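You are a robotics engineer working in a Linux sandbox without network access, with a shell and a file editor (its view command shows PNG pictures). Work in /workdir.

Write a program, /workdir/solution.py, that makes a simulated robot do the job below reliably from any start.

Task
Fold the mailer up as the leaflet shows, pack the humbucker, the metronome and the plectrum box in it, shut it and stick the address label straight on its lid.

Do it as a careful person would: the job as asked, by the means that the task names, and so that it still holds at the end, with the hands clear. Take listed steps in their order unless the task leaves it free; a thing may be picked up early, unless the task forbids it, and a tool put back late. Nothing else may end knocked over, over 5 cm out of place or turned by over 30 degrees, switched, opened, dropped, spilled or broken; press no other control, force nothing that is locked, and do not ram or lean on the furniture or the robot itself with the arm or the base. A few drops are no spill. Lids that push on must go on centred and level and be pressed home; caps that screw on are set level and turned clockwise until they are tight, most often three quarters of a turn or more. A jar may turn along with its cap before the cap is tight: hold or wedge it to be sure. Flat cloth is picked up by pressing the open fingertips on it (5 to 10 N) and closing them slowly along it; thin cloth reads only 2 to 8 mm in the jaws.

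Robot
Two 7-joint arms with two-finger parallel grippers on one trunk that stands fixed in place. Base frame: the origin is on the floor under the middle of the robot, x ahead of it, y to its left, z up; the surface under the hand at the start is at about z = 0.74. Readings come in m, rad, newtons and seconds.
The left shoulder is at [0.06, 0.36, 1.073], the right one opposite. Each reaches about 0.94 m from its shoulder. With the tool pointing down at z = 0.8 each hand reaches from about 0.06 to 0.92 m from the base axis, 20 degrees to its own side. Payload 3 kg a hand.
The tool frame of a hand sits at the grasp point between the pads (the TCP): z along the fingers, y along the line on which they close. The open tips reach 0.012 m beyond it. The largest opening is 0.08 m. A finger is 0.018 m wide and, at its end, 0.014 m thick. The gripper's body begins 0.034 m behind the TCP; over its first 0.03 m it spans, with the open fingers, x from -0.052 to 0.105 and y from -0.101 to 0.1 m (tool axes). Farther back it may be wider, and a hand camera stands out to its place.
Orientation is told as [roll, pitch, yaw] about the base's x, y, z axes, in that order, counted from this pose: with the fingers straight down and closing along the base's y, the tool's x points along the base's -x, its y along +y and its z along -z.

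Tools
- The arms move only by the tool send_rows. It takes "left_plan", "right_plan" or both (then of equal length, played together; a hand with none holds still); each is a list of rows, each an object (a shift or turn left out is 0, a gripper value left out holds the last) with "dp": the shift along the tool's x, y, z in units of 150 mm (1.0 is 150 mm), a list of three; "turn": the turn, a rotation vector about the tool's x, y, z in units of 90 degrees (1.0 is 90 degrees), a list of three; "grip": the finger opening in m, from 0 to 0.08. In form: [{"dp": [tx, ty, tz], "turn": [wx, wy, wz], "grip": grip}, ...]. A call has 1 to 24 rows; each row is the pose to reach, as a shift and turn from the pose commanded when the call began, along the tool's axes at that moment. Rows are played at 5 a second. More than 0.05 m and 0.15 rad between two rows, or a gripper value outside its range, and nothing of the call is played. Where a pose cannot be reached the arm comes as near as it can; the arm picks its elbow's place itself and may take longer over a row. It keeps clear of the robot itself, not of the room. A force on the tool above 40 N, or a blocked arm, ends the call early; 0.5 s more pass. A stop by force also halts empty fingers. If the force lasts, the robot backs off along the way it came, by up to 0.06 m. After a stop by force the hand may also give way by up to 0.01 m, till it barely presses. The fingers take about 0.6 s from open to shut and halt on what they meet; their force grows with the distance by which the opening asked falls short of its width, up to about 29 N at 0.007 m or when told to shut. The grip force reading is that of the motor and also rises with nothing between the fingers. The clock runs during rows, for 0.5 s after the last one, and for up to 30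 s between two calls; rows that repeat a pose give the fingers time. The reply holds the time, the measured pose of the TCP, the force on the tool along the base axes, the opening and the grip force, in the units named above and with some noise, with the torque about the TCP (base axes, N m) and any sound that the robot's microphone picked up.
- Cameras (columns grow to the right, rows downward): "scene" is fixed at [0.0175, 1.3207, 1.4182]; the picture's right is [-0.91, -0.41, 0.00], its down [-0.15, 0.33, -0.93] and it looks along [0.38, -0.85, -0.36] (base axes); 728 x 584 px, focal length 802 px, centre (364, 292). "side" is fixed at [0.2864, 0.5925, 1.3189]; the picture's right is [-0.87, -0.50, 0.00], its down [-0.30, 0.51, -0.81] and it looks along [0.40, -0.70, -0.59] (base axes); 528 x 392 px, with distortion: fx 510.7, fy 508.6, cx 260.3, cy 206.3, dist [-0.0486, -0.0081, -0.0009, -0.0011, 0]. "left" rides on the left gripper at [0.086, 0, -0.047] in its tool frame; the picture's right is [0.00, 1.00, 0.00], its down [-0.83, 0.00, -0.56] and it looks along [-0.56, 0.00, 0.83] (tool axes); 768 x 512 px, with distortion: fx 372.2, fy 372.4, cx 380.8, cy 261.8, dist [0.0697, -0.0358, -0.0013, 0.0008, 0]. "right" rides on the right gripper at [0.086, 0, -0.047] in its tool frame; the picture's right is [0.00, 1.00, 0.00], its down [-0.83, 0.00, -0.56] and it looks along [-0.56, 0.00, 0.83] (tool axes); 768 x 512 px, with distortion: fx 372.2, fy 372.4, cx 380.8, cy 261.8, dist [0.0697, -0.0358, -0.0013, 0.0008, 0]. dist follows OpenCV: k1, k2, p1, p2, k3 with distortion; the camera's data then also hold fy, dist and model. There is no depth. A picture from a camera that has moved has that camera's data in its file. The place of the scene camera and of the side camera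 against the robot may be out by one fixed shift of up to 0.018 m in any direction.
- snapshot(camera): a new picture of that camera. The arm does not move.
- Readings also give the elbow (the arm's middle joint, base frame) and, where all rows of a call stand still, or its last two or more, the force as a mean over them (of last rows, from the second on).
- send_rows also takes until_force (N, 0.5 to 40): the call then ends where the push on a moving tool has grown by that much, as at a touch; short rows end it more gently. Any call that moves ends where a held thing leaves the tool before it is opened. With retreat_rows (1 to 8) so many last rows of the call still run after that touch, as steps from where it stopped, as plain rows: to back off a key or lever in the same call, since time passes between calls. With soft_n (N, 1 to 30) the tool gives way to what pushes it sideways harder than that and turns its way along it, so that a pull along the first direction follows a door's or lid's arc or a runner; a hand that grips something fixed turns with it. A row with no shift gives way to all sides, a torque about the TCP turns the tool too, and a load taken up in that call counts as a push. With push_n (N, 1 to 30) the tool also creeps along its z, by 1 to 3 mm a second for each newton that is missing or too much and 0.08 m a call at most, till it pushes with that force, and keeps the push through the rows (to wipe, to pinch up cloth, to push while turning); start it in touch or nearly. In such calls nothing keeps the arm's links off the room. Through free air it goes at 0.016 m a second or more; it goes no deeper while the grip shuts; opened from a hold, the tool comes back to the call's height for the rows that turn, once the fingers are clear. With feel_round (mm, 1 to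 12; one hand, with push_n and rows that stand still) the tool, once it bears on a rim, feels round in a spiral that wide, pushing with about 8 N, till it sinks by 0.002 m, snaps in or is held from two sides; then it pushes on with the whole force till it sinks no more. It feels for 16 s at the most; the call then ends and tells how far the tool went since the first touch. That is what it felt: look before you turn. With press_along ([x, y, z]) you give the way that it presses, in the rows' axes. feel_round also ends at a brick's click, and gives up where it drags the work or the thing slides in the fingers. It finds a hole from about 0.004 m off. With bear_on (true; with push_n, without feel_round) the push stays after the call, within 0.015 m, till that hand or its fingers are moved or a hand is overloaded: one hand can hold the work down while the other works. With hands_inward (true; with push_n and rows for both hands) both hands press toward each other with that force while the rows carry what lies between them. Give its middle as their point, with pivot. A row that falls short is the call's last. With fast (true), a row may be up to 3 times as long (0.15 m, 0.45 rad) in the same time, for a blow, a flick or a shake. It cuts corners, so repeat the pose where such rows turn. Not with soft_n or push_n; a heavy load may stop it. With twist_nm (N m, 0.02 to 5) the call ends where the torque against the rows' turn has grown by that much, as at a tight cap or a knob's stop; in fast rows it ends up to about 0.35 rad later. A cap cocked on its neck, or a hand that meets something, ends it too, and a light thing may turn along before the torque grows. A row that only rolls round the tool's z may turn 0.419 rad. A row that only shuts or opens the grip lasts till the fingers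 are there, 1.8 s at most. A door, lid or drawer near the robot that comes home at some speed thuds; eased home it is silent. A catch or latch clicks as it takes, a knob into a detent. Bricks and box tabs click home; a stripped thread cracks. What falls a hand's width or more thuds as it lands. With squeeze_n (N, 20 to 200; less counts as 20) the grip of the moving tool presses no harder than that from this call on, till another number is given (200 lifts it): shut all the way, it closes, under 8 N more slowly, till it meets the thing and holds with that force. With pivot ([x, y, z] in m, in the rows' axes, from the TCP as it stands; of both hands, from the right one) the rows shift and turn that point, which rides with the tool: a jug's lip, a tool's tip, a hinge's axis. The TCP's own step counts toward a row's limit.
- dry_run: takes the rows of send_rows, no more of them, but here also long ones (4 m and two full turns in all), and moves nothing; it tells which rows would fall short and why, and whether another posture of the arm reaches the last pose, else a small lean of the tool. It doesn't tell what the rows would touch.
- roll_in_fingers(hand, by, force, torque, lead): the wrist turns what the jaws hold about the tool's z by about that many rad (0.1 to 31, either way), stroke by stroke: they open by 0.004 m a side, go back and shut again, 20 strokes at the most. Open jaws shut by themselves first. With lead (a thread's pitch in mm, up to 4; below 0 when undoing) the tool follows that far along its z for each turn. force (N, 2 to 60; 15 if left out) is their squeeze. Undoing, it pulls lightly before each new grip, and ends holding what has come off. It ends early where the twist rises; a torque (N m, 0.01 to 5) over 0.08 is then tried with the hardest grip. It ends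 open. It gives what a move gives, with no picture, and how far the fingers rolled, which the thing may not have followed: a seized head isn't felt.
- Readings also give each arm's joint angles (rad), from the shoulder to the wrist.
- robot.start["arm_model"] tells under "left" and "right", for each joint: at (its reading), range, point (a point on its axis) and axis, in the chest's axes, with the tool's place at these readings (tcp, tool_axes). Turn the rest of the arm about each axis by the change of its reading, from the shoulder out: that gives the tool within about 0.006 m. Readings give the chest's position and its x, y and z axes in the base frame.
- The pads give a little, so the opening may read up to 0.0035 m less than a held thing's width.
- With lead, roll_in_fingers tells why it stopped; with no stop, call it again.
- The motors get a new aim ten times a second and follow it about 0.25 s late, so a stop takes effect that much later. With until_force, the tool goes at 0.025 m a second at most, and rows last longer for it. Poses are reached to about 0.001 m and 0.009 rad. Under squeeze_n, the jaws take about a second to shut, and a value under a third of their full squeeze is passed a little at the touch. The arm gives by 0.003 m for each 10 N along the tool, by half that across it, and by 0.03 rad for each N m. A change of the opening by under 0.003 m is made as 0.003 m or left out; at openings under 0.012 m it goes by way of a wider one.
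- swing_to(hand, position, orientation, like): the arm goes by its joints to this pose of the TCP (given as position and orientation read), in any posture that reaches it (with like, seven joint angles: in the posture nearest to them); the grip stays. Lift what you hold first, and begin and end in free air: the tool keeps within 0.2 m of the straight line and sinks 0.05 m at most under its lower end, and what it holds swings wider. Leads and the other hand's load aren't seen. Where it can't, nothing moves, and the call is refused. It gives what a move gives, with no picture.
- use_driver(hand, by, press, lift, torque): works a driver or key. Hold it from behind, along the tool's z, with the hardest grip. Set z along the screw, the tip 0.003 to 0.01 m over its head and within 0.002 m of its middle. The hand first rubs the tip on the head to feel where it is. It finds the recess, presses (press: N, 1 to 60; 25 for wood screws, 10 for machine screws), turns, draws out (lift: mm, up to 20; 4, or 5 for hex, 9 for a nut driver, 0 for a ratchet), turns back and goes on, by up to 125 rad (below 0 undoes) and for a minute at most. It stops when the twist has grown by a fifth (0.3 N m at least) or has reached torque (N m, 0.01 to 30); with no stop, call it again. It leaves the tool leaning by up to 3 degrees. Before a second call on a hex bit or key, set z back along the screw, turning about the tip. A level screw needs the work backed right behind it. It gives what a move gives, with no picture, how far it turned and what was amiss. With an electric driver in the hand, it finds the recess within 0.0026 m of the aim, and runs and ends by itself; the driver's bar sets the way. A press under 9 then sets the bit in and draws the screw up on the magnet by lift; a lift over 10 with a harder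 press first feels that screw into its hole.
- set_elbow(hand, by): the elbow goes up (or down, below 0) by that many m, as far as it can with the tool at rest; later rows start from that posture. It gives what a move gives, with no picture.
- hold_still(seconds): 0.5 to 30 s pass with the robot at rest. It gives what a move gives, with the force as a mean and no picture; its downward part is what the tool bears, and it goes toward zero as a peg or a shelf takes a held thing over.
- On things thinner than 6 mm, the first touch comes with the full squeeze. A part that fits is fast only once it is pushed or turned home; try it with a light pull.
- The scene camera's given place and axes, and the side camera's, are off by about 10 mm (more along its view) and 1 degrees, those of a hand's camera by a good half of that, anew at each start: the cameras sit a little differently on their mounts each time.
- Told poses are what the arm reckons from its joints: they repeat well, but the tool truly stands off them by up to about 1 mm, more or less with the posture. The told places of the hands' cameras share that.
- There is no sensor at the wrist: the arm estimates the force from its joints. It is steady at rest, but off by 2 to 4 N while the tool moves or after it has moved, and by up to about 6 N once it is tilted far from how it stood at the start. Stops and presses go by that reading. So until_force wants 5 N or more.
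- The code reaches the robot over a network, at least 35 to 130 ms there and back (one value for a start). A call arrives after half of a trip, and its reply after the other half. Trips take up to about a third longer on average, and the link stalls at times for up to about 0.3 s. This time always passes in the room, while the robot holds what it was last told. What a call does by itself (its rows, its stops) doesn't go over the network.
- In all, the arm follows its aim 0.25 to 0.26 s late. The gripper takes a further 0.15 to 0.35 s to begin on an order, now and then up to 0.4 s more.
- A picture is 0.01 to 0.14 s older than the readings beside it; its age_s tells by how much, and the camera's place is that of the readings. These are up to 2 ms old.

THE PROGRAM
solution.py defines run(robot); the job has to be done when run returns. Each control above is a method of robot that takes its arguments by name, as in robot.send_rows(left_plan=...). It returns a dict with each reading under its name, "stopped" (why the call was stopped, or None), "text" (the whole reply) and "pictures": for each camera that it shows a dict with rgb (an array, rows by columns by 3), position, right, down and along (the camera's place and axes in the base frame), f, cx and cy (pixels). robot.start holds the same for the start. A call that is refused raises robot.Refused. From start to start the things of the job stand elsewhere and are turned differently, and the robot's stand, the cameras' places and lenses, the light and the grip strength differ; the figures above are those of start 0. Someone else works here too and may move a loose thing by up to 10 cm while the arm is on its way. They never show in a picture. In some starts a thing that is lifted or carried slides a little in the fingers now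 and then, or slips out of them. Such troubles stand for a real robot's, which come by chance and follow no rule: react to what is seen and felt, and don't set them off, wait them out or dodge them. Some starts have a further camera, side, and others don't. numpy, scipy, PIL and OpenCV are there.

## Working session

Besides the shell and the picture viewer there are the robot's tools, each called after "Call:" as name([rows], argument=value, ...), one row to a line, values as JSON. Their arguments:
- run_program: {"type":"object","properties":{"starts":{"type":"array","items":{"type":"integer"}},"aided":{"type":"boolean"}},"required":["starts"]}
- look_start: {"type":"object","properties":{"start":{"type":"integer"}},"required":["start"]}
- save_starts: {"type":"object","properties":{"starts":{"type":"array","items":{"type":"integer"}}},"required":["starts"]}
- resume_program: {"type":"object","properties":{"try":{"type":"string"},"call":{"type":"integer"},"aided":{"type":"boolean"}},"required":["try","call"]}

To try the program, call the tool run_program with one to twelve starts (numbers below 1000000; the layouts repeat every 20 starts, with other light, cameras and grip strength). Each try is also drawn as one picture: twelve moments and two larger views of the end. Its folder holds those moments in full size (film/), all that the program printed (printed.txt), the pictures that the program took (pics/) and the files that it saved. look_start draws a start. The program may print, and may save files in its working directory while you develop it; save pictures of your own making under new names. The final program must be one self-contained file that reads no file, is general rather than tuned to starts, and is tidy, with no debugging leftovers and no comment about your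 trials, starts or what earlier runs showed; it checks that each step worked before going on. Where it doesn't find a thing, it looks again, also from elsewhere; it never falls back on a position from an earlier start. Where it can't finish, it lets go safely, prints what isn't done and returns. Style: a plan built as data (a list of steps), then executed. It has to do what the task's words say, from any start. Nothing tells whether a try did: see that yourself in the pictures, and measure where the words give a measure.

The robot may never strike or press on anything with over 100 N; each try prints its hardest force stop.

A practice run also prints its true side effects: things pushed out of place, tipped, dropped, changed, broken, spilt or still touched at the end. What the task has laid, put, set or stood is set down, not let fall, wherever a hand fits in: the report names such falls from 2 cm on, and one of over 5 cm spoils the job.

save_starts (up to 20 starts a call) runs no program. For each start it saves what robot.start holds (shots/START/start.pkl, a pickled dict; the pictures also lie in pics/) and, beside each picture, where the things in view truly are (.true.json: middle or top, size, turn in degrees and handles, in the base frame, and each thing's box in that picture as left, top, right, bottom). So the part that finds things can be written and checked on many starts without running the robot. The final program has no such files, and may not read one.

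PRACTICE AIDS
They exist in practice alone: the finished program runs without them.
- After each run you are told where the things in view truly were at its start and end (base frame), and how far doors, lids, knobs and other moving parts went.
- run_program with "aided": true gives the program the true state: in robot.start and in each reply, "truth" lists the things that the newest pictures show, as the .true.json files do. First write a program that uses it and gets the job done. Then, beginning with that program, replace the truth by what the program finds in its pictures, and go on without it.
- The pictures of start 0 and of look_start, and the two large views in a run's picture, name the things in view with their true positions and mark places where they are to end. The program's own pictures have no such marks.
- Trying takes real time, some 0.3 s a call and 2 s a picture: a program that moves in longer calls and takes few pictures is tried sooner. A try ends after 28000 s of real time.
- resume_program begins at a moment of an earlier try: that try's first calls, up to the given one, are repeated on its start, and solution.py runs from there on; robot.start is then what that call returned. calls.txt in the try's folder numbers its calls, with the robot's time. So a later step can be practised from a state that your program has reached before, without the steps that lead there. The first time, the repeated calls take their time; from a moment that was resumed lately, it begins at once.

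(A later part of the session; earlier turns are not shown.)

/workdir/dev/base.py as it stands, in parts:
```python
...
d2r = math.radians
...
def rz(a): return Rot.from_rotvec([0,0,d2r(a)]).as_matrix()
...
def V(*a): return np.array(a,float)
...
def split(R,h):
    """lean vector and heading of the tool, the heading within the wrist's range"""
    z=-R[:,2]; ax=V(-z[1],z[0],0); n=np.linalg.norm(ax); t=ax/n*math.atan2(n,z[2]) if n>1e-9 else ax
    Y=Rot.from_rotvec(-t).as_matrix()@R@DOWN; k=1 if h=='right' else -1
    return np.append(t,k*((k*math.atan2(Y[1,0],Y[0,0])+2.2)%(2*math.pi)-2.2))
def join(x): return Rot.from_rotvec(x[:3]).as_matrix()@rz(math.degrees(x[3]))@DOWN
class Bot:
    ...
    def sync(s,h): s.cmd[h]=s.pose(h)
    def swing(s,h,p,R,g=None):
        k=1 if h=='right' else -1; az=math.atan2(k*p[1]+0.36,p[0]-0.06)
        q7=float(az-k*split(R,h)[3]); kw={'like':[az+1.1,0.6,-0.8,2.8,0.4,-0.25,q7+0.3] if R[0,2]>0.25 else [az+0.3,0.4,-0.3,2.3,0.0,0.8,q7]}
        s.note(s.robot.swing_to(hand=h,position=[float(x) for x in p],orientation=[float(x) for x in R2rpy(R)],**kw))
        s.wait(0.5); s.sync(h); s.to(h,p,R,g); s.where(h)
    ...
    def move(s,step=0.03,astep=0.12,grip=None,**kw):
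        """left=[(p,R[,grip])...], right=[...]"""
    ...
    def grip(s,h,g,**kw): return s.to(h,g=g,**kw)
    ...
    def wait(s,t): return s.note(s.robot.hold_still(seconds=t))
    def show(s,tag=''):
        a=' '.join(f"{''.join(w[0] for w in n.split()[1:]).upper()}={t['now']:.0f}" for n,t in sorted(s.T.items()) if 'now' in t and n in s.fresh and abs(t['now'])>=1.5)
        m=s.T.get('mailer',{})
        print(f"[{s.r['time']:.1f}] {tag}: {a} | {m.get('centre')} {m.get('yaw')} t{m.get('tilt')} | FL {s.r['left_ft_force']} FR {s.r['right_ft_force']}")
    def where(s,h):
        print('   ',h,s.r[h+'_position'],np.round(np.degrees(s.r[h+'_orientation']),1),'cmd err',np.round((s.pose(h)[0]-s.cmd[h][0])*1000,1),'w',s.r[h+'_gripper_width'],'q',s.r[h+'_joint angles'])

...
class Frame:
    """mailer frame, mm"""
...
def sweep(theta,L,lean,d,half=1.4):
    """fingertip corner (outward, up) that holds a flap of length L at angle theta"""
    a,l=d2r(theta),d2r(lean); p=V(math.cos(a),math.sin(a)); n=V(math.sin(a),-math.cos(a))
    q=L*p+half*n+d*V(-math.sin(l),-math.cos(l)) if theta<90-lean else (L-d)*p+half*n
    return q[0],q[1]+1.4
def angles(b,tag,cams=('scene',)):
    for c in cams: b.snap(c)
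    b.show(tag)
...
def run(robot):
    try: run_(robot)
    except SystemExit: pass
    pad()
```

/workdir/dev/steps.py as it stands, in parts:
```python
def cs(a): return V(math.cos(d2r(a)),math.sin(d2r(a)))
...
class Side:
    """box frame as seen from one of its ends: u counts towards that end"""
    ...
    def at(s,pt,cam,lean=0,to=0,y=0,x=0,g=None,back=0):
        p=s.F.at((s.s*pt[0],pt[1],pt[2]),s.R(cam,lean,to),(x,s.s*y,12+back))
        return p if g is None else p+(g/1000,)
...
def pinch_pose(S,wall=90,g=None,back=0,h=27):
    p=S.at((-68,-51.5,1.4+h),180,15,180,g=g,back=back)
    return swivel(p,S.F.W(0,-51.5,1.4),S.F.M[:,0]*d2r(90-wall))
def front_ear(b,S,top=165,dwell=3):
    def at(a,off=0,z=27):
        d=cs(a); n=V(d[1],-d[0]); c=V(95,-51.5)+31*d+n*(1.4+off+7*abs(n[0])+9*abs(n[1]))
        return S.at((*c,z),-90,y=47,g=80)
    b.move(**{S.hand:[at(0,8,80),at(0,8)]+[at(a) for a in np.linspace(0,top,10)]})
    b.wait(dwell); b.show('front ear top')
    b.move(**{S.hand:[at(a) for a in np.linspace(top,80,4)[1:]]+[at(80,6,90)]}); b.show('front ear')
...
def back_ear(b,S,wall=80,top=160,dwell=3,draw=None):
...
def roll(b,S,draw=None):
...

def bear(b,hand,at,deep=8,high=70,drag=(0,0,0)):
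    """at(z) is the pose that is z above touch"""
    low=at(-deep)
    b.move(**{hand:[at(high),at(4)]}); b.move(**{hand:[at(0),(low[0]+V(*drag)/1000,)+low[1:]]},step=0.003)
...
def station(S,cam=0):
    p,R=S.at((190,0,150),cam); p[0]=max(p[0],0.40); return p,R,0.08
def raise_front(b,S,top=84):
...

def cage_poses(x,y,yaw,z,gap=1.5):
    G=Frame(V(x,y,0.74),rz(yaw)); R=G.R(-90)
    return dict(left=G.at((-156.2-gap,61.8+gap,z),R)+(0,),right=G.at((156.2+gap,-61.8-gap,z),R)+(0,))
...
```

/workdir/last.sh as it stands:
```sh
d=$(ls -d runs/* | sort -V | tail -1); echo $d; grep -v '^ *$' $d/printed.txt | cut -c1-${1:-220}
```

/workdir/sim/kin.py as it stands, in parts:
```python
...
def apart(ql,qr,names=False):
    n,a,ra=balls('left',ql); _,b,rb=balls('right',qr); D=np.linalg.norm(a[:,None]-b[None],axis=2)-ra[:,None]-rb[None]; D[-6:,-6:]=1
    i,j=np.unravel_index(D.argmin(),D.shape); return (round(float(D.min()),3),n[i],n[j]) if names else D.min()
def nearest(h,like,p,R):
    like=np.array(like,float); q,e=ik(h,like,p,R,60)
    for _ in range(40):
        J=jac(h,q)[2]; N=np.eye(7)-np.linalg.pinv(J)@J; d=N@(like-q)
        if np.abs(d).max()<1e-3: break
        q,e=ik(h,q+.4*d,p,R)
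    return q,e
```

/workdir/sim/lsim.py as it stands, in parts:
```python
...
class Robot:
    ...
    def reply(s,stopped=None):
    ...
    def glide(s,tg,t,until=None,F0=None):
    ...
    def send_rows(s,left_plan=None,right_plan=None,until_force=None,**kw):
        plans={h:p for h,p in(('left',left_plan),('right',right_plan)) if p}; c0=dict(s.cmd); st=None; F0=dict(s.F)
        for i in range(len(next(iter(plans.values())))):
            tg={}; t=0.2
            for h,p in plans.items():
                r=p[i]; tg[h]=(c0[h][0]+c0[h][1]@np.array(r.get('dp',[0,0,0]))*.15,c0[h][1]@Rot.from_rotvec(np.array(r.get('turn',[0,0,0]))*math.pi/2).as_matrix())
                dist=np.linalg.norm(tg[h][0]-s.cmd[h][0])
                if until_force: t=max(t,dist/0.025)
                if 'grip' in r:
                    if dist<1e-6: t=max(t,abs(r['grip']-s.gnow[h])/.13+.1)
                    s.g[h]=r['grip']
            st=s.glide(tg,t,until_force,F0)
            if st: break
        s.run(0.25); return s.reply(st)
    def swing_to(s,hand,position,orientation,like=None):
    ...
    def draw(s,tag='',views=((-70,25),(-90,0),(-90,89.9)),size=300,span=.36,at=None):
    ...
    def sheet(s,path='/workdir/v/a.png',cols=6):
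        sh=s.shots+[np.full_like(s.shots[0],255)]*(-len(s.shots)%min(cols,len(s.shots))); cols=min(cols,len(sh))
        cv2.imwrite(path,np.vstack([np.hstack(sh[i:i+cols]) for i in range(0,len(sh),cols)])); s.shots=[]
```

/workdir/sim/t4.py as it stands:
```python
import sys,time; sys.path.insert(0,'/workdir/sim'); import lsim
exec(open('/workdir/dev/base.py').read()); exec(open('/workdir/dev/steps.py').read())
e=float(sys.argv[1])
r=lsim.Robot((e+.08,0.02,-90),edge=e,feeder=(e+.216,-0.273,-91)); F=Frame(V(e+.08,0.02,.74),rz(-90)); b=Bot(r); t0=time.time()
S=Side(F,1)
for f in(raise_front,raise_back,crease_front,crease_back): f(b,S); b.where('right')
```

```bash
cd /workdir; python3 - <<'E'
s=open('dev/steps.py').read()
a=s.index("def bear("); b=s.index("def cage_poses")
s=s[:a]+'''def bear(b,hand,at,force=28,high=70,drag=(0,0,0)):
    """at(z) is the pose that is z above touch"""
    low=at(-5); low=(low[0]+V(*drag)/1000,)+low[1:]
    b.move(**{hand:[at(high),at(4)]}); b.move(**{hand:[at(0),low]},step=0.003)
    b.move(**{hand:[low]*3},push_n=force,bear_on=True,press_along=[float(x) for x in low[1].T@V(0,0,-1)]); b.cmd[hand]=low[:2]
def unbear(b,hand,at,high=70):
    b.move(**{hand:[at(20)]}); b.wait(0.5); b.sync(hand); b.move(**{hand:[at(high)]})
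def base_hold(S): return lambda z: S.at((-52,-4,2.8+z),-90,22,90,x=-9,g=78)
def flap_hold(S): return lambda z: S.at((-183,0,2.8+z),180,10,180,x=9,g=68)
def wall_pose(S,a,lean=28,d=14,extra=0):
    o,z=sweep(a,53,lean,d); p=S.at((30,-51.5-o-extra,z),90,lean,-90,x=9,y=-47,g=80); return p
def wall_hover(S): return S.at((45,-115,60),90,28,-90,x=9,y=-47,g=80)
def wall_turn(S): return S.at((170,-70,80),90,g=80)
def station(S,cam=0):
    p,R=S.at((190,0,130),cam); p[0]=max(p[0],0.40); return p,R,0.08
def lid_at(S,pt): return S.at(pt,-80,55,10,y=-40,g=80)
def lid_pose(S,a,u=64,r=170): return lid_at(S,(u,*(V(51.5,1.4)+r*cs(a)+13*cs(a-90))))
def lever_pose(S,z): return S.at((-50,-96,2.8+z),-90,x=-9,g=30)
def raise_back(b,S,top=64,edge=75,draw=None):
    b.move(**{S.other:[lever_pose(S,60),lever_pose(S,4)],S.hand:[lid_at(S,(140,140,170)),lid_at(S,(108,218,130))]})
    b.move(**{S.other:[lever_pose(S,-(96-edge)*math.tan(d2r(15))-1.5)]},step=0.002); angles(b,'lever'); print(b.T.get('mailer tuck flap',{}).get('centre'))
    b.move(**{S.hand:[lid_at(S,(108,218,34)),lid_at(S,(62,218,34)),lid_pose(S,17)]}); draw and draw('under')
    b.move(**{S.other:[lever_pose(S,0),lever_pose(S,3),lever_pose(S,50)]}); b.show('propped')
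    bear(b,S.other,base_hold(S),drag=(-2,0,0),high=55); b.show('held'); b.where(S.other)
    b.move(**{S.hand:[lid_pose(S,a) for a in np.linspace(19,top+8,7)[1:]]}); angles(b,'bw top'); draw and draw('bw')
    b.move(**{S.hand:[lid_pose(S,a) for a in(50,35,22)]+[lid_pose(S,22,104),lid_at(S,(150,180,170)),station(S)]}); b.show('bw')
def crease_front(b,S,dwell=10,draw=None):
    b.move(**{S.hand:[wall_turn(S),wall_hover(S),wall_pose(S,-4,extra=14)]})
    b.move(**{S.hand:[wall_pose(S,a) for a in np.linspace(-4,143,16)]}); b.wait(dwell); b.show('fw top'); b.where(S.hand); b.where(S.other); draw and draw('fw2')
    b.move(**{S.hand:[wall_pose(S,a) for a in np.linspace(143,68,5)[1:]]+[wall_pose(S,68,extra=25),wall_hover(S),wall_turn(S),station(S)]}); b.show('fw')
    b.swing(S.hand,*station(S))
def crease_back(b,S,dwell=25,draw=None):
    unbear(b,S.other,base_hold(S))
    bear(b,S.other,flap_hold(S)); b.show('held')
    b.move(**{S.hand:[lid_at(S,(120,180,170)),lid_pose(S,22,104),lid_pose(S,22)]})
    b.move(**{S.hand:[lid_pose(S,a) for a in np.linspace(22,152,16)[1:]]}); b.wait(dwell); angles(b,'bw top'); draw and draw('bw2')
    b.move(**{S.hand:[lid_pose(S,a) for a in np.linspace(152,78,9)[1:]]+[lid_pose(S,78,104),station(S)]}); angles(b,'bw')
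    unbear(b,S.other,flap_hold(S),90); angles(b,'free')

'''+s[b:]
open('dev/steps.py','w').write(s)
s=open('sim/lsim.py').read()
s=s.replace("        s.run(0.25); return s.reply(st)","""        if 'push_n' in kw:
            for h in plans:
                ax=s.cmd[h][1]@np.array(kw.get('press_along',[0,0,1]))
                for _ in range(6): s.glide({h:(s.cmd[h][0]+ax*np.clip((kw['push_n']+s.F[h]@ax)/3500,-.003,.003),s.cmd[h][1])},.1); s.run(.06)
        s.run(0.25); return s.reply(st)""")
open('sim/lsim.py','w').write(s)
E
sed -i 's/for f in(raise_front,raise_back,crease_front,crease_back)/for f in(raise_back,crease_front,crease_back)/; s/e+.08/e+.075/g' sim/t4.py
cat > dev/e14.py <<'E'
def run_(robot):
    b=Bot(robot); t0=time.time()
    F=Frame(V(0.535,0.018,0.74),rz(-91)); S=Side(F,1)
    raise_back(b,S,edge=78); angles(b,'B')
    crease_front(b,S); angles(b,'C')
    crease_back(b,S); angles(b,'D')
    print('real',time.time()-t0)
E
cat dev/base.py dev/steps.py dev/e14.py > solution.py; python3 sim/t4.py 0.26 > /tmp/a.txt & python3 sim/t4.py 0.46 > /tmp/b.txt; wait; cut -c1-170 /tmp/a.txt; grep -E '!!|\?\?|>>' /tmp/b.txt | cut -c1-170
```

```text
   ?? t=4.3 {'left q4': 2.94}
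[5.8] lever:  | [0.3317, 0.02, 0.7622] -90.0 t16 | FL [0.2, 0.0, 2.7] FR [0.0, 0.0, 0.0]
[np.float64(0.5592), np.float64(0.02), np.float64(0.822)]
[8.5] propped:  | [0.3338, 0.0201, 0.7529] -90.0 t9 | FL [0.0, 0.0, 0.0] FR [0.1, -0.0, -0.2]
[12.8] held: BW=12 L=7 | [0.3345, 0.0201, 0.7414] -90.0 t0 | FL [4.1, -0.1, 27.9] FR [-0.0, -0.2, -1.2]
    left [0.3266, 0.072, 0.7571] [ 0.  20.4  0. ] cmd err [1.4 0.  4.8] w 0.078 q [0.054, 0.531, 0.598, 2.51, -0.138, 0.502, 0.763]
[14.5] bw top: BW=63 L=12 TF=2 | [0.3345, 0.0201, 0.7414] -90.0 t0 | FL [3.7, -0.3, 27.9] FR [1.2, 0.1, -1.0]
[20.8] bw: BW=27 L=3 | [0.3344, 0.02, 0.7414] -90.0 t0 | FL [2.7, -0.1, 27.9] FR [0.0, 0.0, 0.0]
    right [0.3996, -0.1702, 0.8818] [-0.1  0.4 90.6] cmd err [-0.4 -0.2 -0.2] w 0.08 q [0.435, -0.086, 0.078, 2.761, 0.015, 0.467, -1.072]
   ?? t=25.4 {'right q4': 2.95}
[29.5] fw top: BW=27 FW=137 L=3 | [0.3347, 0.02, 0.7414] -89.8 t0 | FL [2.5, -0.2, 28.9] FR [-6.7, 0.4, 7.4]
    right [0.2978, -0.0568, 0.7751] [ -0.3  28.6 179.9] cmd err [-2.4  0.2  2.7] w 0.08 q [-1.188, -0.594, 2.502, 2.792, 0.565, -0.267, -2.28]
    left [0.326, 0.0719, 0.7572] [ 0.  21.3  0.2] cmd err [ 0.8 -0.1  4.9] w 0.078 q [0.054, 0.531, 0.598, 2.51, -0.138, 0.502, 0.763]
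   ?? t=34.6 {'right q4': 2.94}
[35.2] fw: BW=27 FW=76 L=3 | [0.3347, 0.02, 0.7414] -89.8 t0 | FL [1.6, -0.2, 28.0] FR [0.0, 0.0, 0.0]
    right [0.4, -0.17, 0.8819] [ 0.  0. 90.] cmd err [ 0.   0.  -0.1] w 0.08 q [0.79, -0.089, -0.292, 2.761, -0.058, 0.467, -1.02]
    right [0.4, -0.17, 0.8819] [ 0.  0. 90.] cmd err [ 0.   0.  -0.1] w 0.08 q [0.79, -0.089, -0.292, 2.761, -0.058, 0.467, -1.02]
   ?? t=43.1 {'left q4': 2.95}
[46.0] held: BW=27 FW=76 L=3 | [0.3347, 0.0201, 0.7414] -89.8 t0 | FL [-0.0, -0.8, 28.0] FR [0.0, 0.0, 0.0]
[54.8] bw top: BW=131 FW=76 L=30 TF=2 | [0.3323, 0.02, 0.7415] -90.5 t0 | FL [-0.6, -0.0, 27.1] FR [0.4, 0.0, 1.2]
[60.3] bw: BW=77 FW=76 L=15 | [0.3323, 0.02, 0.7414] -90.5 t0 | FL [-0.0, -0.0, 28.2] FR [0.0, 0.0, 0.0]
   ?? t=62.1 {'left q4': 3.01}
[62.1] free: BW=77 FW=76 L=15 | [0.3323, 0.02, 0.7414] -90.5 t0 | FL [0.0, 0.0, 0.0] FR [0.0, 0.0, 0.0]
    right [0.4, -0.17, 0.8819] [ 0.  0. 90.] cmd err [ 0.  -0.  -0.1] w 0.08 q [0.755, -0.088, -0.255, 2.761, -0.05, 0.467, -1.025]
   ?? t=34.0 {'right q6': -0.5, 'right q5': -2.86, 'right reach': 0.062}
   ?? t=34.6 {'right reach': 0.068, 'right q5': -2.86}
```

```bash
cd /workdir; cat > sim/t6.py <<'E'
import sys,time; sys.path.insert(0,'/workdir/sim'); import kin
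exec(open('/workdir/dev/base.py').read()); exec(open('/workdir/dev/steps.py').read())
np.set_printoptions(precision=2)
def path(q,poses,h='right'):
    out=[]; cur=kin.fk(h,q)[:2]; E=0
    for P in poses:
        a,c=split(cur[1],h),split(P[1],h); n=int(max(np.linalg.norm(P[0]-cur[0])/.01,np.abs(c-a).max()/.05))+1
        for t in np.linspace(0,1,n+1)[1:]:
            q,e=kin.ik(h,q,cur[0]+(P[0]-cur[0])*t,join(a+(c-a)*t)); out.append(q); E=max(E,e)
        cur=P[:2]
    return np.array(out),E
for e in(.26,.31,.36,.41,.46):
    F=Frame(V(e+.075,0.02,.74),rz(-90)); S=Side(F,1)
    p,R,_=base_hold(S)(0); az=math.atan2(.36-p[1],p[0]-.06); ql=kin.nearest('left',[az+.3,.4,-.3,2.3,0,.8,az],p,R)[0]
    for like in([-.1,.5,.6,2.5,-1.95,.7,-.7],[1.5,.6,-.8,2.7,.4,-.25,-2.4]):
        R=wall_hover(S)[1]; p=V(max(.38,e-.03),-.2,.84)
        q,err=kin.nearest('right',like,p,R)
        Q,E=path(q,[wall_hover(S)]+[wall_pose(S,a) for a in(-4,30,60,90,120,143,70)]+[wall_hover(S),(p,R)])
        print(e,round(E,3),'min',Q.min(0),'max',Q.max(0),'elbow',min(kin.fk('right',q)[2][:,1].min() for q in Q).round(2),min(kin.apart(ql,q,1) for q in Q))
E
python3 sim/t6.py
```

```text
0.26 0.0 min [-0.2   0.    0.55  2.64 -2.13  0.21 -0.69] max [ 0.3   0.56  0.92  2.87 -1.61  0.8  -0.34] elbow -0.36 (0.045, 'w', 'hand')
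0.26 0.0 min [ 1.5   0.23 -0.96  2.57  0.43 -0.44 -3.31] max [ 2.78  0.93 -0.58  3.04  1.93  0.11 -2.55] elbow -0.36 (0.045, 'w', 'hand')
0.31 0.0 min [-0.19  0.03  0.54  2.56 -2.13  0.21 -0.69] max [ 0.21  0.57  0.83  2.82 -1.71  0.75 -0.43] elbow -0.36 (0.046, 'w', 'hand')
0.31 0.0 min [ 1.64  0.26 -0.9   2.71  0.36 -0.43 -2.7 ] max [ 2.36  0.7  -0.4   3.03  0.92 -0.15 -2.3 ] elbow -0.36 (0.046, 'w', 'hand')
0.36 0.0 min [-0.19  0.03  0.54  2.46 -2.13  0.21 -0.77] max [ 0.15  0.58  0.75  2.77 -1.77  0.7  -0.53] elbow -0.36 (0.045, 'w', 'hand')
0.36 0.0 min [ 1.58  0.26 -0.91  2.63  0.34 -0.42 -2.68] max [ 2.09  0.72 -0.44  3.03  0.71 -0.21 -2.31] elbow -0.36 (0.045, 'w', 'hand')
0.41 0.0 min [-0.19  0.03  0.54  2.36 -2.13  0.21 -0.89] max [ 0.1   0.61  0.69  2.76 -1.8   0.65 -0.63] elbow -0.36 (0.045, 'w', 'hand')
0.41 0.0 min [ 1.44  0.26 -0.92  2.54  0.34 -0.42 -2.68] max [ 1.88  0.73 -0.47  3.03  0.55 -0.23 -2.34] elbow -0.36 (0.045, 'w', 'hand')
0.46 0.0 min [-0.25  0.14  0.53  2.24 -2.06  0.22 -1.02] max [ 0.05  0.66  0.65  2.65 -1.8   0.61 -0.75] elbow -0.37 (0.045, 'w', 'hand')
0.46 0.0 min [ 1.3   0.31 -0.87  2.43  0.16 -0.38 -2.64] max [ 1.69  0.76 -0.49  2.92  0.37 -0.2  -2.34] elbow -0.36 (0.045, 'w', 'hand')
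```

```bash
cd /workdir; python3 - <<'E'
s=open('dev/base.py').read()
s=s.replace("[az+1.1,0.6,-0.8,2.8,0.4,-0.25,q7+0.3] if R[0,2]>0.25","[az-0.6,0.4,0.6,2.6,-1.9,0.55,q7+1.9] if R[0,2]>0.25")
open('dev/base.py','w').write(s)
s=open('dev/steps.py').read()
s=s.replace("def wall_turn(S): return S.at((170,-70,80),90,g=80)","def wall_turn(S):\n    p,R,g=S.at((160,-90,130),90,28,-90,x=9,y=-47,g=80); p[0]=max(p[0],0.38); return p,R,g")
s=s.replace("b.move(**{S.hand:[wall_turn(S),wall_hover(S),wall_pose(S,-4,extra=14)]})","b.swing(S.hand,*wall_turn(S)); b.move(**{S.hand:[wall_side(S),wall_hover(S),wall_pose(S,-4,extra=14)]})")
s=s.replace("wall_hover(S),wall_turn(S),station(S)]}); b.show('fw')","wall_hover(S),wall_side(S),wall_turn(S)]}); b.show('fw')")
s=s.replace("def wall_hover(S): return S.at((45,-115,60),90,28,-90,x=9,y=-47,g=80)","def wall_hover(S): return S.at((35,-118,40),90,28,-90,x=9,y=-47,g=80)\ndef wall_side(S): return S.at((85,-100,90),90,28,-90,x=9,y=-47,g=80)")
s=s.replace("S.at((190,0,130),cam)","S.at((190,0,150),cam)")
open('dev/steps.py','w').write(s)
E
cat dev/base.py dev/steps.py dev/e14.py > solution.py; python3 sim/t4.py 0.26 > /tmp/a.txt & python3 sim/t4.py 0.46 > /tmp/b.txt; wait; grep -E '!!|\?\?|>>|right' /tmp/a.txt /tmp/b.txt | cut -c1-190
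```

```text
/tmp/a.txt:   ?? t=4.3 {'left q4': 2.94}
/tmp/a.txt:    right [0.3996, -0.1702, 0.9018] [-0.1  0.4 90.6] cmd err [-0.4 -0.2 -0.2] w 0.08 q [0.412, -0.149, 0.103, 2.756, 0.03, 0.534, -1.082]
/tmp/a.txt:    right [0.3799, -0.187, 0.8763] [   0.    28.  -179.9] cmd err [-0.1  0.  -0.1] w 0.08 q [-0.148, -0.124, 0.508, 2.818, -1.808, 0.113, -0.989]
/tmp/a.txt:   ?? t=25.9 {'right q4': 2.98}
/tmp/a.txt:    right [0.2976, -0.0571, 0.7751] [ -0.4  28.6 179.8] cmd err [-2.6 -0.1  2.7] w 0.08 q [0.12, 0.412, 0.74, 2.64, -1.868, 0.635, -0.568]
/tmp/a.txt:   ?? t=33.2 {'right q4': 2.95}
/tmp/a.txt:    right [0.4, -0.17, 0.902] [ 0.1 -0.  89.9] cmd err [0. 0. 0.] w 0.08 q [0.774, -0.153, -0.28, 2.755, -0.081, 0.536, -1.002]
/tmp/a.txt:    right [0.4, -0.17, 0.902] [ 0.1 -0.  89.9] cmd err [0. 0. 0.] w 0.08 q [0.774, -0.153, -0.28, 2.755, -0.081, 0.536, -1.002]
/tmp/a.txt:   ?? t=41.1 {'left q4': 2.95}
/tmp/a.txt:   ?? t=51.9 {'elbow y': -0.41}
/tmp/a.txt:   ?? t=57.8 {'elbow y': -0.411}
/tmp/a.txt:   ?? t=60.1 {'left q4': 3.01}
/tmp/a.txt:    right [0.4, -0.17, 0.902] [ 0.  -0.  89.9] cmd err [ 0. -0.  0.] w 0.08 q [0.745, -0.152, -0.249, 2.755, -0.071, 0.535, -1.009]
/tmp/b.txt:    right [0.5344, -0.1702, 0.9018] [-0.1  0.4 90.6] cmd err [-0.6 -0.2 -0.2] w 0.08 q [0.411, 0.16, -0.031, 2.356, 0.008, 0.626, -1.196]
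/tmp/b.txt:    right [0.4313, -0.187, 0.8763] [   0.    28.  -179.9] cmd err [-0.1  0.  -0.1] w 0.08 q [-0.236, 0.002, 0.531, 2.696, -1.765, 0.14, -1.115]
/tmp/b.txt:    right [0.4976, -0.0568, 0.7751] [ -0.4  28.6 179.8] cmd err [-2.6  0.2  2.7] w 0.08 q [-0.016, 0.616, 0.57, 2.245, -1.821, 0.512, -1.023]
/tmp/b.txt:    right [0.535, -0.17, 0.902] [ 0.  -0.  89.9] cmd err [0. 0. 0.] w 0.08 q [0.673, 0.167, -0.288, 2.355, 0.082, 0.629, -1.247]
/tmp/b.txt:    right [0.535, -0.17, 0.902] [ 0.  -0.  89.9] cmd err [0. 0. 0.] w 0.08 q [0.673, 0.167, -0.288, 2.355, 0.082, 0.629, -1.247]
/tmp/b.txt:    right [0.535, -0.17, 0.902] [ 0.  -0.  89.9] cmd err [ 0. -0.  0.] w 0.08 q [0.652, 0.166, -0.268, 2.355, 0.076, 0.628, -1.243]
```

Call:
resume_program(try="020_start1", call=10, aided=true)

```text
start 1: the program ran to its end; ended at 117 s after 42 calls; force stops 0; side effects: none; picture: runs/028_start1/film.png
truly, at the start (base frame, m): mailer middle [0.521, -0.018, 0.741], turned -91.0 degrees; humbucker middle [0.586, 0.333, 0.75], turned 125.0 degrees; mailer inside top [0.525, -0.018, 0.743], turned -91.0 degrees; metronome middle [0.635, 0.217, 0.749], turned 26.0 degrees; plectrum box middle [0.737, 0.342, 0.749], turned 141.0 degrees; address label middle [0.647, -0.33, 0.816], turned -109.0 degrees; power lead middle [0.575, 0.472, 0.742]; power plug middle [0.687, 0.451, 0.745], turned 90.0 degrees; power plug middle [0.687, 0.493, 0.745], turned 90.0 degrees; patch lead middle [0.573, 0.558, 0.743]; patch plug middle [0.694, 0.537, 0.746], turned 90.0 degrees; mailer right back ear middle [0.594, -0.137, 0.741], turned to 0.0 degrees (shut 90.0, open 0.0); mailer right wall top middle [0.517, -0.172, 0.741], turned to 0.0 degrees (shut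 90.0, open 0.0); mailer right inner wall middle [0.516, -0.201, 0.741], turned to 0.0 degrees (shut 90.0, open 0.0); mailer right lid wing middle [0.673, -0.128, 0.741], turned to 0.0 degrees (shut 90.0, open 0.0); patch plug middle [0.694, 0.579, 0.746], turned 90.0 degrees
truly, at the end (base frame, m): mailer middle [0.519, 0.041, 0.762], turned -95.0 degrees; humbucker middle [0.586, 0.333, 0.75], turned 125.0 degrees; mailer inside top [0.523, 0.041, 0.762], turned -95.0 degrees; metronome middle [0.635, 0.218, 0.749], turned 26.0 degrees; plectrum box middle [0.737, 0.342, 0.749], turned 141.0 degrees; address label middle [0.647, -0.33, 0.816], turned -109.0 degrees; mailer left front ear middle [0.485, 0.162, 0.807], turned to -1.5 degrees (shut 90.0, open 0.0); mailer left wall top middle [0.532, 0.196, 0.762], turned to -0.5 degrees (shut 90.0, open 0.0); mailer left inner wall middle [0.534, 0.224, 0.762], turned to 0.5 degrees (shut 90.0, open 0.0); mailer left outer wall middle [0.529, 0.166, 0.762], turned to 0.0 degrees (shut 90.0, open 0.0); mailer left back ear middle [0.601, 0.152, 0.742], turned to 0.0 degrees (shut 90.0, open 0.0); mailer right inner wall middle [0.504, -0.142, 0.762], turned to 0.0 degrees (shut 90.0, open 0.0); mailer right front ear middle [0.466, -0.072, 0.807], turned to -1.1 degrees (shut 90.0, open 0.0); mailer right wall top middle [0.506, -0.113, 0.762], turned to 0.1 degrees (shut 90.0, open 0.0); mailer front wall middle [0.476, 0.045, 0.808], turned to 76.4 degrees (shut 90.0, open 0.0); mailer right outer wall middle [0.509, -0.083, 0.762], turned to 0.1 degrees (shut 90.0, open 0.0)
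truly, parts that move: mailer right back ear turns from 90 (shut) to 0 (open) degrees: 0 at the start, 0 to 0 on the way, 0 at the end; mailer right wall top turns from 90 (shut) to 0 (open) degrees: 0 at the start, 0 to 0.2 on the way, 0.1 at the end; mailer right inner wall turns from 90 (shut) to 0 (open) degrees: 0 at the start, 0 to 0 on the way, 0 at the end; mailer right lid wing turns from 90 (shut) to 0 (open) degrees: 0 at the start, 0 to 0 on the way, 0 at the end; mailer right front ear turns from 90 (shut) to 0 (open) degrees: -0 at the start, -3.1 to 0.1 on the way, -1.1 at the end; mailer left back ear turns from 90 (shut) to 0 (open) degrees: 0 at the start, 0 to 0 on the way, 0 at the end; mailer left wall top turns from 90 (shut) to 0 (open) degrees: 0 at the start, -0.6 to 0 on the way, -0.5 at the end; mailer left inner wall turns from 90 (shut) to 0 (open) degrees: 0 at the start, 0 to 0.7 on the way, 0.5 at the end
```

```bash
cd /workdir; ./last.sh
```

```text
runs/028_start1
[18.4] lever: FW=-2 | [0.524, 0.018, 0.782] -91.0 t27 | FL [-1.3, 2.7, 5.9] FR [-0.8, 0.6, -1.8]
[0.726, 0.014, 0.886]
[21.7] propped:  | [0.535, 0.02, 0.755] -89.0 t9 | FL [0.1, 0.4, -0.1] FR [-0.5, 0.7, -1.2]
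[25.9] held: BW=11 L=8 | [0.535, 0.021, 0.741] -89.0 t0 | FL [-3.3, 5.1, 27.8] FR [-0.6, 0.3, -1.8]
    left [0.5289, 0.0704, 0.7572] [ 0.1 21.6 -1.1] cmd err [2.8 0.3 4.9] w 0.0781 q [0.367, 0.698, 0.147, 1.901, 0.094, 0.888, 0.405]
[27.8] bw top: BW=65 L=10 | [0.535, 0.021, 0.741] -89.0 t0 | FL [-1.7, 5.3, 27.2] FR [3.1, 0.0, -1.9]
[34.8] bw: BW=27 | [0.535, 0.021, 0.741] -89.0 t0 | FL [-0.6, 5.5, 26.1] FR [0.5, 0.6, 0.8]
[34.8] B: BW=27 | [0.535, 0.021, 0.741] -89.0 t0 | FL [-0.6, 5.5, 26.1] FR [0.5, 0.6, 0.8]
    right [0.4274, -0.187, 0.8761] [  0.3  28.2 179.4] cmd err [-0.4  0.2 -0.3] w 0.0796 q [-0.016, -0.007, 0.321, 2.707, -1.754, 0.154, -1.103]
[55.9] fw top: BW=27 FW=136 LFE=-3 RFE=-3 | [0.536, 0.02, 0.741] -88.0 t0 | FL [-0.7, 3.6, 28.3] FR [-5.5, 0.8, 4.4]
    right [0.4973, -0.0576, 0.7747] [ -0.3  28.3 179.4] cmd err [-1.6  0.8  2.3] w 0.0796 q [0.169, 0.557, 0.382, 2.244, -1.791, 0.417, -0.967]
    left [0.5299, 0.0694, 0.7572] [ 0.1 21.3 -0.9] cmd err [ 3.8 -0.7  4.9] w 0.0781 q [0.368, 0.698, 0.147, 1.901, 0.096, 0.885, 0.408]
[58.9] fw: BW=27 FW=81 | [0.536, 0.02, 0.741] -88.0 t0 | FL [-1.1, 5.0, 28.1] FR [-1.0, -0.8, 0.0]
    right [0.5315, -0.1719, 0.9023] [-0.2  0.1 89. ] cmd err [-0.2  0.1  0.3] w 0.0796 q [0.848, 0.169, -0.461, 2.368, 0.124, 0.625, -1.262]
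[63.9] C: BW=27 FW=81 | [0.536, 0.02, 0.741] -88.0 t0 | FL [-1.1, 3.9, 28.8] FR [-0.2, -0.4, -1.1]
[73.0] held: BW=24 FW=76 | [0.516, 0.042, 0.742] -96.0 t0 | FL [-8.5, 2.9, 29.0] FR [0.9, 0.4, 0.1]
[107.8] bw top: FW=76 | [0.516, 0.042, 0.742] -96.0 t0 | FL [-6.4, 2.4, 28.8] FR [-2.7, -0.3, 0.3]
[114.1] bw: BW=23 FW=76 | [0.516, 0.042, 0.742] -96.0 t0 | FL [-4.9, 1.7, 28.5] FR [-0.7, -0.4, 0.2]
[117.1] free: FW=76 LFE=-2 | [0.519, 0.041, 0.762] -95.0 t23 | FL [0.1, 1.9, 1.1] FR [-0.8, 0.4, 0.3]
[117.1] D: FW=76 LFE=-2 | [0.519, 0.041, 0.762] -95.0 t23 | FL [0.1, 1.9, 1.1] FR [-0.8, 0.4, 0.3]
real 133.85495710372925
```

```bash
cd /workdir; python3 - <<'E'
s=open('dev/steps.py').read()
s=s.replace("""    unbear(b,S.other,base_hold(S))
    bear(b,S.other,flap_hold(S)); b.show('held')
    b.move(**{S.hand:[lid_at(S,(120,180,170)),lid_pose(S,22,104),lid_pose(S,22)]})
    b.move(**{S.hand:[lid_pose(S,a) for a in np.linspace(22,152,16)[1:]]})""","""    b.move(**{S.hand:[lid_at(S,(130,180,170)),lid_pose(S,20,104),lid_pose(S,20),lid_pose(S,29)]})
    unbear(b,S.other,base_hold(S)); b.show('let go')
    bear(b,S.other,flap_hold(S)); b.show('held')
    b.move(**{S.hand:[lid_pose(S,a) for a in np.linspace(29,152,15)[1:]]})""")
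open('dev/steps.py','w').write(s)
E
cat > dev/e14.py <<'E'
def run_(robot):
    b=Bot(robot); t0=time.time()
    F=Frame(V(0.536,0.02,0.74),rz(-88.5)); S=Side(F,1)
    p,R,_=base_hold(S)(-10); b.cmd['left']=(b.cmd['left'][0]-V(0,0,.010),b.cmd['left'][1])
    crease_back(b,S); angles(b,'D')
    print('real',time.time()-t0)
E
cat dev/base.py dev/steps.py dev/e14.py > solution.py; grep -n "63.9" runs/028_start1/calls.txt
```

```text
33:33 63.9 s send_rows
34:34 63.9 s snapshot
```

Call:
resume_program(try="028_start1", call=34, aided=true)

```text
start 1: the program ran to its end; ended at 116 s after 18 calls; force stops 0; side effects: none; picture: runs/029_start1/film.png
truly, at the start (base frame, m): mailer middle [0.521, -0.018, 0.741], turned -91.0 degrees; humbucker middle [0.586, 0.333, 0.75], turned 125.0 degrees; mailer inside top [0.525, -0.018, 0.743], turned -91.0 degrees; metronome middle [0.635, 0.217, 0.749], turned 26.0 degrees; plectrum box middle [0.737, 0.342, 0.749], turned 141.0 degrees; address label middle [0.647, -0.33, 0.816], turned -109.0 degrees; power lead middle [0.575, 0.472, 0.742]; power plug middle [0.687, 0.451, 0.745], turned 90.0 degrees; power plug middle [0.687, 0.493, 0.745], turned 90.0 degrees; patch lead middle [0.573, 0.558, 0.743]; patch plug middle [0.694, 0.537, 0.746], turned 90.0 degrees; mailer right back ear middle [0.594, -0.137, 0.741], turned to 0.0 degrees (shut 90.0, open 0.0); mailer right wall top middle [0.517, -0.172, 0.741], turned to 0.0 degrees (shut 90.0, open 0.0); mailer right inner wall middle [0.516, -0.201, 0.741], turned to 0.0 degrees (shut 90.0, open 0.0); mailer right lid wing middle [0.673, -0.128, 0.741], turned to 0.0 degrees (shut 90.0, open 0.0); patch plug middle [0.694, 0.579,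 0.746], turned 90.0 degrees
truly, at the end (base frame, m): mailer middle [0.533, 0.021, 0.742], turned -89.0 degrees; humbucker middle [0.586, 0.333, 0.75], turned 125.0 degrees; mailer inside top [0.537, 0.021, 0.743], turned -89.0 degrees; metronome middle [0.635, 0.218, 0.749], turned 26.0 degrees; plectrum box middle [0.737, 0.342, 0.749], turned 141.0 degrees; address label middle [0.647, -0.33, 0.816], turned -109.0 degrees; mailer left lid wing middle [0.59, 0.128, 0.845], turned to 0.0 degrees (shut 90.0, open 0.0); mailer left inner wall middle [0.529, 0.205, 0.741], turned to 0.6 degrees (shut 90.0, open 0.0); mailer left wall top middle [0.529, 0.176, 0.742], turned to -0.6 degrees (shut 90.0, open 0.0); mailer left back ear middle [0.586, 0.14, 0.766], turned to -0.9 degrees (shut 90.0, open 0.0); mailer left front ear middle [0.474, 0.137, 0.766], turned to -1.0 degrees (shut 90.0, open 0.0); mailer right lid wing middle [0.594, -0.084, 0.845], turned to 0.0 degrees (shut 90.0, open 0.0); mailer left outer wall middle [0.53, 0.146, 0.742], turned to -0.0 degrees (shut 90.0, open 0.0); mailer right inner wall middle [0.537, -0.163, 0.742], turned to -0.1 degrees (shut 90.0, open 0.0); mailer right back ear middle [0.591, -0.095, 0.766], turned to -0.9 degrees (shut 90.0, open 0.0); mailer right wall top middle [0.536, -0.134, 0.742], turned to 0.0 degrees (shut 90.0, open 0.0)
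truly, parts that move: mailer right back ear turns from 90 (shut) to 0 (open) degrees: 0 at the start, -0.9 to 0 on the way, -0.9 at the end; mailer right wall top turns from 90 (shut) to 0 (open) degrees: 0 at the start, 0 to 0.1 on the way, 0 at the end; mailer right inner wall turns from 90 (shut) to 0 (open) degrees: 0 at the start, -0.1 to 0 on the way, -0.1 at the end; mailer right lid wing turns from 90 (shut) to 0 (open) degrees: 0 at the start, 0 to 0 on the way, 0 at the end; mailer right front ear turns from 90 (shut) to 0 (open) degrees: -0 at the start, -3.1 to 0.1 on the way, -1.1 at the end; mailer left back ear turns from 90 (shut) to 0 (open) degrees: 0 at the start, -5.5 to 0 on the way, -0.9 at the end; mailer left wall top turns from 90 (shut) to 0 (open) degrees: 0 at the start, -0.6 to 0 on the way, -0.6 at the end; mailer left inner wall turns from 90 (shut) to 0 (open) degrees: 0 at the start, 0 to 0.8 on the way, 0.6 at the end
```

```bash
cd /workdir; ./last.sh
```

```text
runs/029_start1
[72.0] let go: BW=28 FW=81 | [0.535, 0.02, 0.741] -88.0 t0 | FL [0.1, 0.9, 0.2] FR [-1.5, 0.2, -1.2]
[78.4] held: BW=28 | [0.533, 0.021, 0.742] -89.0 t0 | FL [-10.2, 3.7, 29.4] FR [-1.6, -1.2, -1.1]
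[107.2] bw top: FW=80 LBE=-6 L=19 | [0.533, 0.021, 0.742] -89.0 t0 | FL [-9.2, 3.2, 28.7] FR [-1.2, -0.5, 0.4]
[113.4] bw:  | [0.533, 0.021, 0.742] -89.0 t0 | FL [-8.3, 0.8, 28.4] FR [0.2, 0.1, 0.3]
[116.3] free:  | [0.533, 0.021, 0.742] -89.0 t0 | FL [0.4, 1.6, -0.3] FR [0.1, -0.5, 0.4]
[116.3] D:  | [0.533, 0.021, 0.742] -89.0 t0 | FL [0.4, 1.6, -0.3] FR [0.1, -0.5, 0.4]
real 65.32683205604553
```

```bash
cd /workdir; cat sim/t3.py; cat > sim/t3.py <<'E'
import sys,time; sys.path.insert(0,'/workdir/sim'); import lsim
exec(open('/workdir/dev/base.py').read()); exec(open('/workdir/dev/steps.py').read())
r=lsim.Robot((0.535,0.02,-90),edge=0.45,rest={'front wall':80,'back wall':82,'lid':6}); F=Frame(V(.535,0.02,.74),rz(-90)); b=Bot(r); t0=time.time()
S=Side(F,1)
pinch(b,S); r.draw('pinch')
front_ear(b,S); r.draw('fe'); back_ear(b,S,wall=82,draw=r.draw)
roll(b,S,draw=r.draw)
print(time.time()-t0); r.sheet(cols=6)
E
cat >> dev/steps.py <<'E'
def pinch(b,S,wall=80):
    b.swing(S.other,*pinch_pose(S,wall,g=30,back=90))
    b.move(**{S.other:[pinch_pose(S,wall,g=30,back=40),pinch_pose(S,wall,g=30,back=2)]})
    b.grip(S.other,0); b.show('pinched'); b.where(S.other)
    b.move(**{S.other:[pinch_pose(S,90)]}); b.show('upright'); b.where(S.other)
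E
timeout 500 python3 sim/t3.py 2>&1 | cut -c1-200
```

```text
import sys,time; sys.path.insert(0,'/workdir/sim'); import lsim
exec(open('/workdir/dev/base.py').read()); exec(open('/workdir/dev/steps.py').read())
r=lsim.Robot((0.53,0,-90),edge=0.2,rest={'back wall':80,'front wall':74,'lid':5}); F=Frame(V(.53,0,.74),rz(-90)); b=Bot(r); t0=time.time()
S=Side(F,1)
b.move(left=[pinch_pose(S,80,30,60),pinch_pose(S,80,30)]); b.grip('left',0); b.move(left=[pinch_pose(S)]); b.show('pinched')
front_ear(b,S); back_ear(b,S,draw=r.draw); r.sheet('/workdir/v/b.png')
roll(b,S,r.draw)
print(time.time()-t0); r.sheet(cols=7)
    left [0.4616, 0.1144, 0.8649] [ 10.4 -14.8 -92.8] cmd err [-0.1  0.  -0.1] w 0.0303 q [0.674, 0.143, -0.034, 2.604, 0.846, 0.15, -1.778]
[4.6] pinched: BW=82 FW=80 L=6 | [0.5347, 0.0201, 0.7418] -90.1 t0 | FL [0.1, -0.0, -0.2] FR [0.0, 0.0, 0.0]
    left [0.4764, 0.0916, 0.7813] [ 10.4 -14.8 -92.8] cmd err [-0.1 -0.  -0. ] w 0.0026 q [0.509, 0.464, 0.198, 2.384, 1.267, 0.01, -2.188]
[5.2] upright: BW=82 FW=90 L=6 | [0.5348, 0.02, 0.7415] -90.1 t0 | FL [-0.9, 1.3, 2.7] FR [0.0, 0.0, 0.0]
    left [0.4835, 0.0915, 0.781] [ -0.3 -15.  -90. ] cmd err [-0.   0.4  1. ] w 0.0026 q [0.652, 0.448, -0.04, 2.363, 0.925, 0.288, -1.842]
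[10.2] front ear top: BW=82 FW=90 L=6 RFE=156 | [0.5322, 0.0187, 0.7415] -91.8 t0 | FL [-2.1, -0.3, 1.1] FR [2.3, -0.2, -0.7]
[11.7] front ear: BW=82 FW=90 L=6 RFE=82 | [0.5346, 0.0196, 0.7415] -90.3 t0 | FL [-0.8, 0.1, 1.4] FR [0.0, 0.0, 0.0]
   ?? t=14.7 {'elbow y': -0.472}
   !! t=16.2 {('left:body', 'lid'): np.float64(0.0)}
   ?? t=16.2 {'elbow y': -0.433}
[16.2] back ear 40: BW=84 FW=90 L=6 RBE=37 RFE=82 | [0.5345, 0.02, 0.7418] -90.2 t0 | FL [-1.0, 1.2, 1.2] FR [0.5, -1.2, -0.5]
[17.8] back ear 100: BW=84 FW=90 L=6 RBE=92 RFE=82 | [0.5353, 0.0205, 0.7416] -89.7 t0 | FL [-0.6, 1.8, 0.1] FR [0.6, -1.8, -0.5]
[18.7] back ear 160: BW=74 FW=89 L=6 RBE=146 RFE=82 | [0.538, 0.0221, 0.7415] -88.1 t0 | FL [1.0, 2.4, 0.0] FR [-1.2, -1.8, -0.2]
[19.3] back ear top: BW=73 FW=89 L=6 RBE=144 RFE=82 | [0.5379, 0.0219, 0.7415] -88.2 t0 | FL [0.4, 0.2, 0.5] FR [-1.2, -0.8, 1.0]
[20.9] back ear: BW=82 FW=89 L=6 RBE=75 RFE=82 | [0.535, 0.0199, 0.7415] -90.1 t0 | FL [-0.3, -0.0, 0.2] FR [0.0, 0.0, 0.0]
[22.4] tipped: BW=82 FW=90 LOW=3 L=6 RBE=75 RFE=82 | [0.535, 0.0213, 0.7492] -90.1 t4 | FL [-0.3, -0.2, 0.3] FR [0.0, 0.0, 0.0]
   >> ['right force passed its limit [  0.3922 -32.3765 166.4894]']
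    left [0.4834, 0.095, 0.7824] [  0.3 -19.7 -90.1] cmd err [-0.1  3.9  2.4] w 0.0026 q [0.531, 0.438, 0.058, 2.362, 1.105, 0.305, -2.05]
    right [0.515, -0.214, 0.7566] [24.8  0.   0. ] cmd err [ -0.  -26.3 -33.2] w -0.0012 q [0.764, 0.538, -0.461, 2.333, 1.395, 0.645, -0.911]
[23.5] abort: BW=82 FW=89 LOW=3 L=6 RBE=75 RFE=82 | [0.535, 0.0215, 0.7484] -90.0 t4 | FL [-0.3, -0.2, 0.2] FR [0.0, 0.0, 0.0]
```

```bash
cd /workdir; sed -i 's/^roll(b,S,draw=r.draw)/try: roll(b,S,draw=r.draw)\nexcept SystemExit: r.draw("abort")/' sim/t3.py; timeout 500 python3 sim/t3.py >/dev/null 2>&1; ls -la v/a.png
```

```text
-rw-r--r-- 1 agent agent 281982 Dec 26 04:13 v/a.png
```

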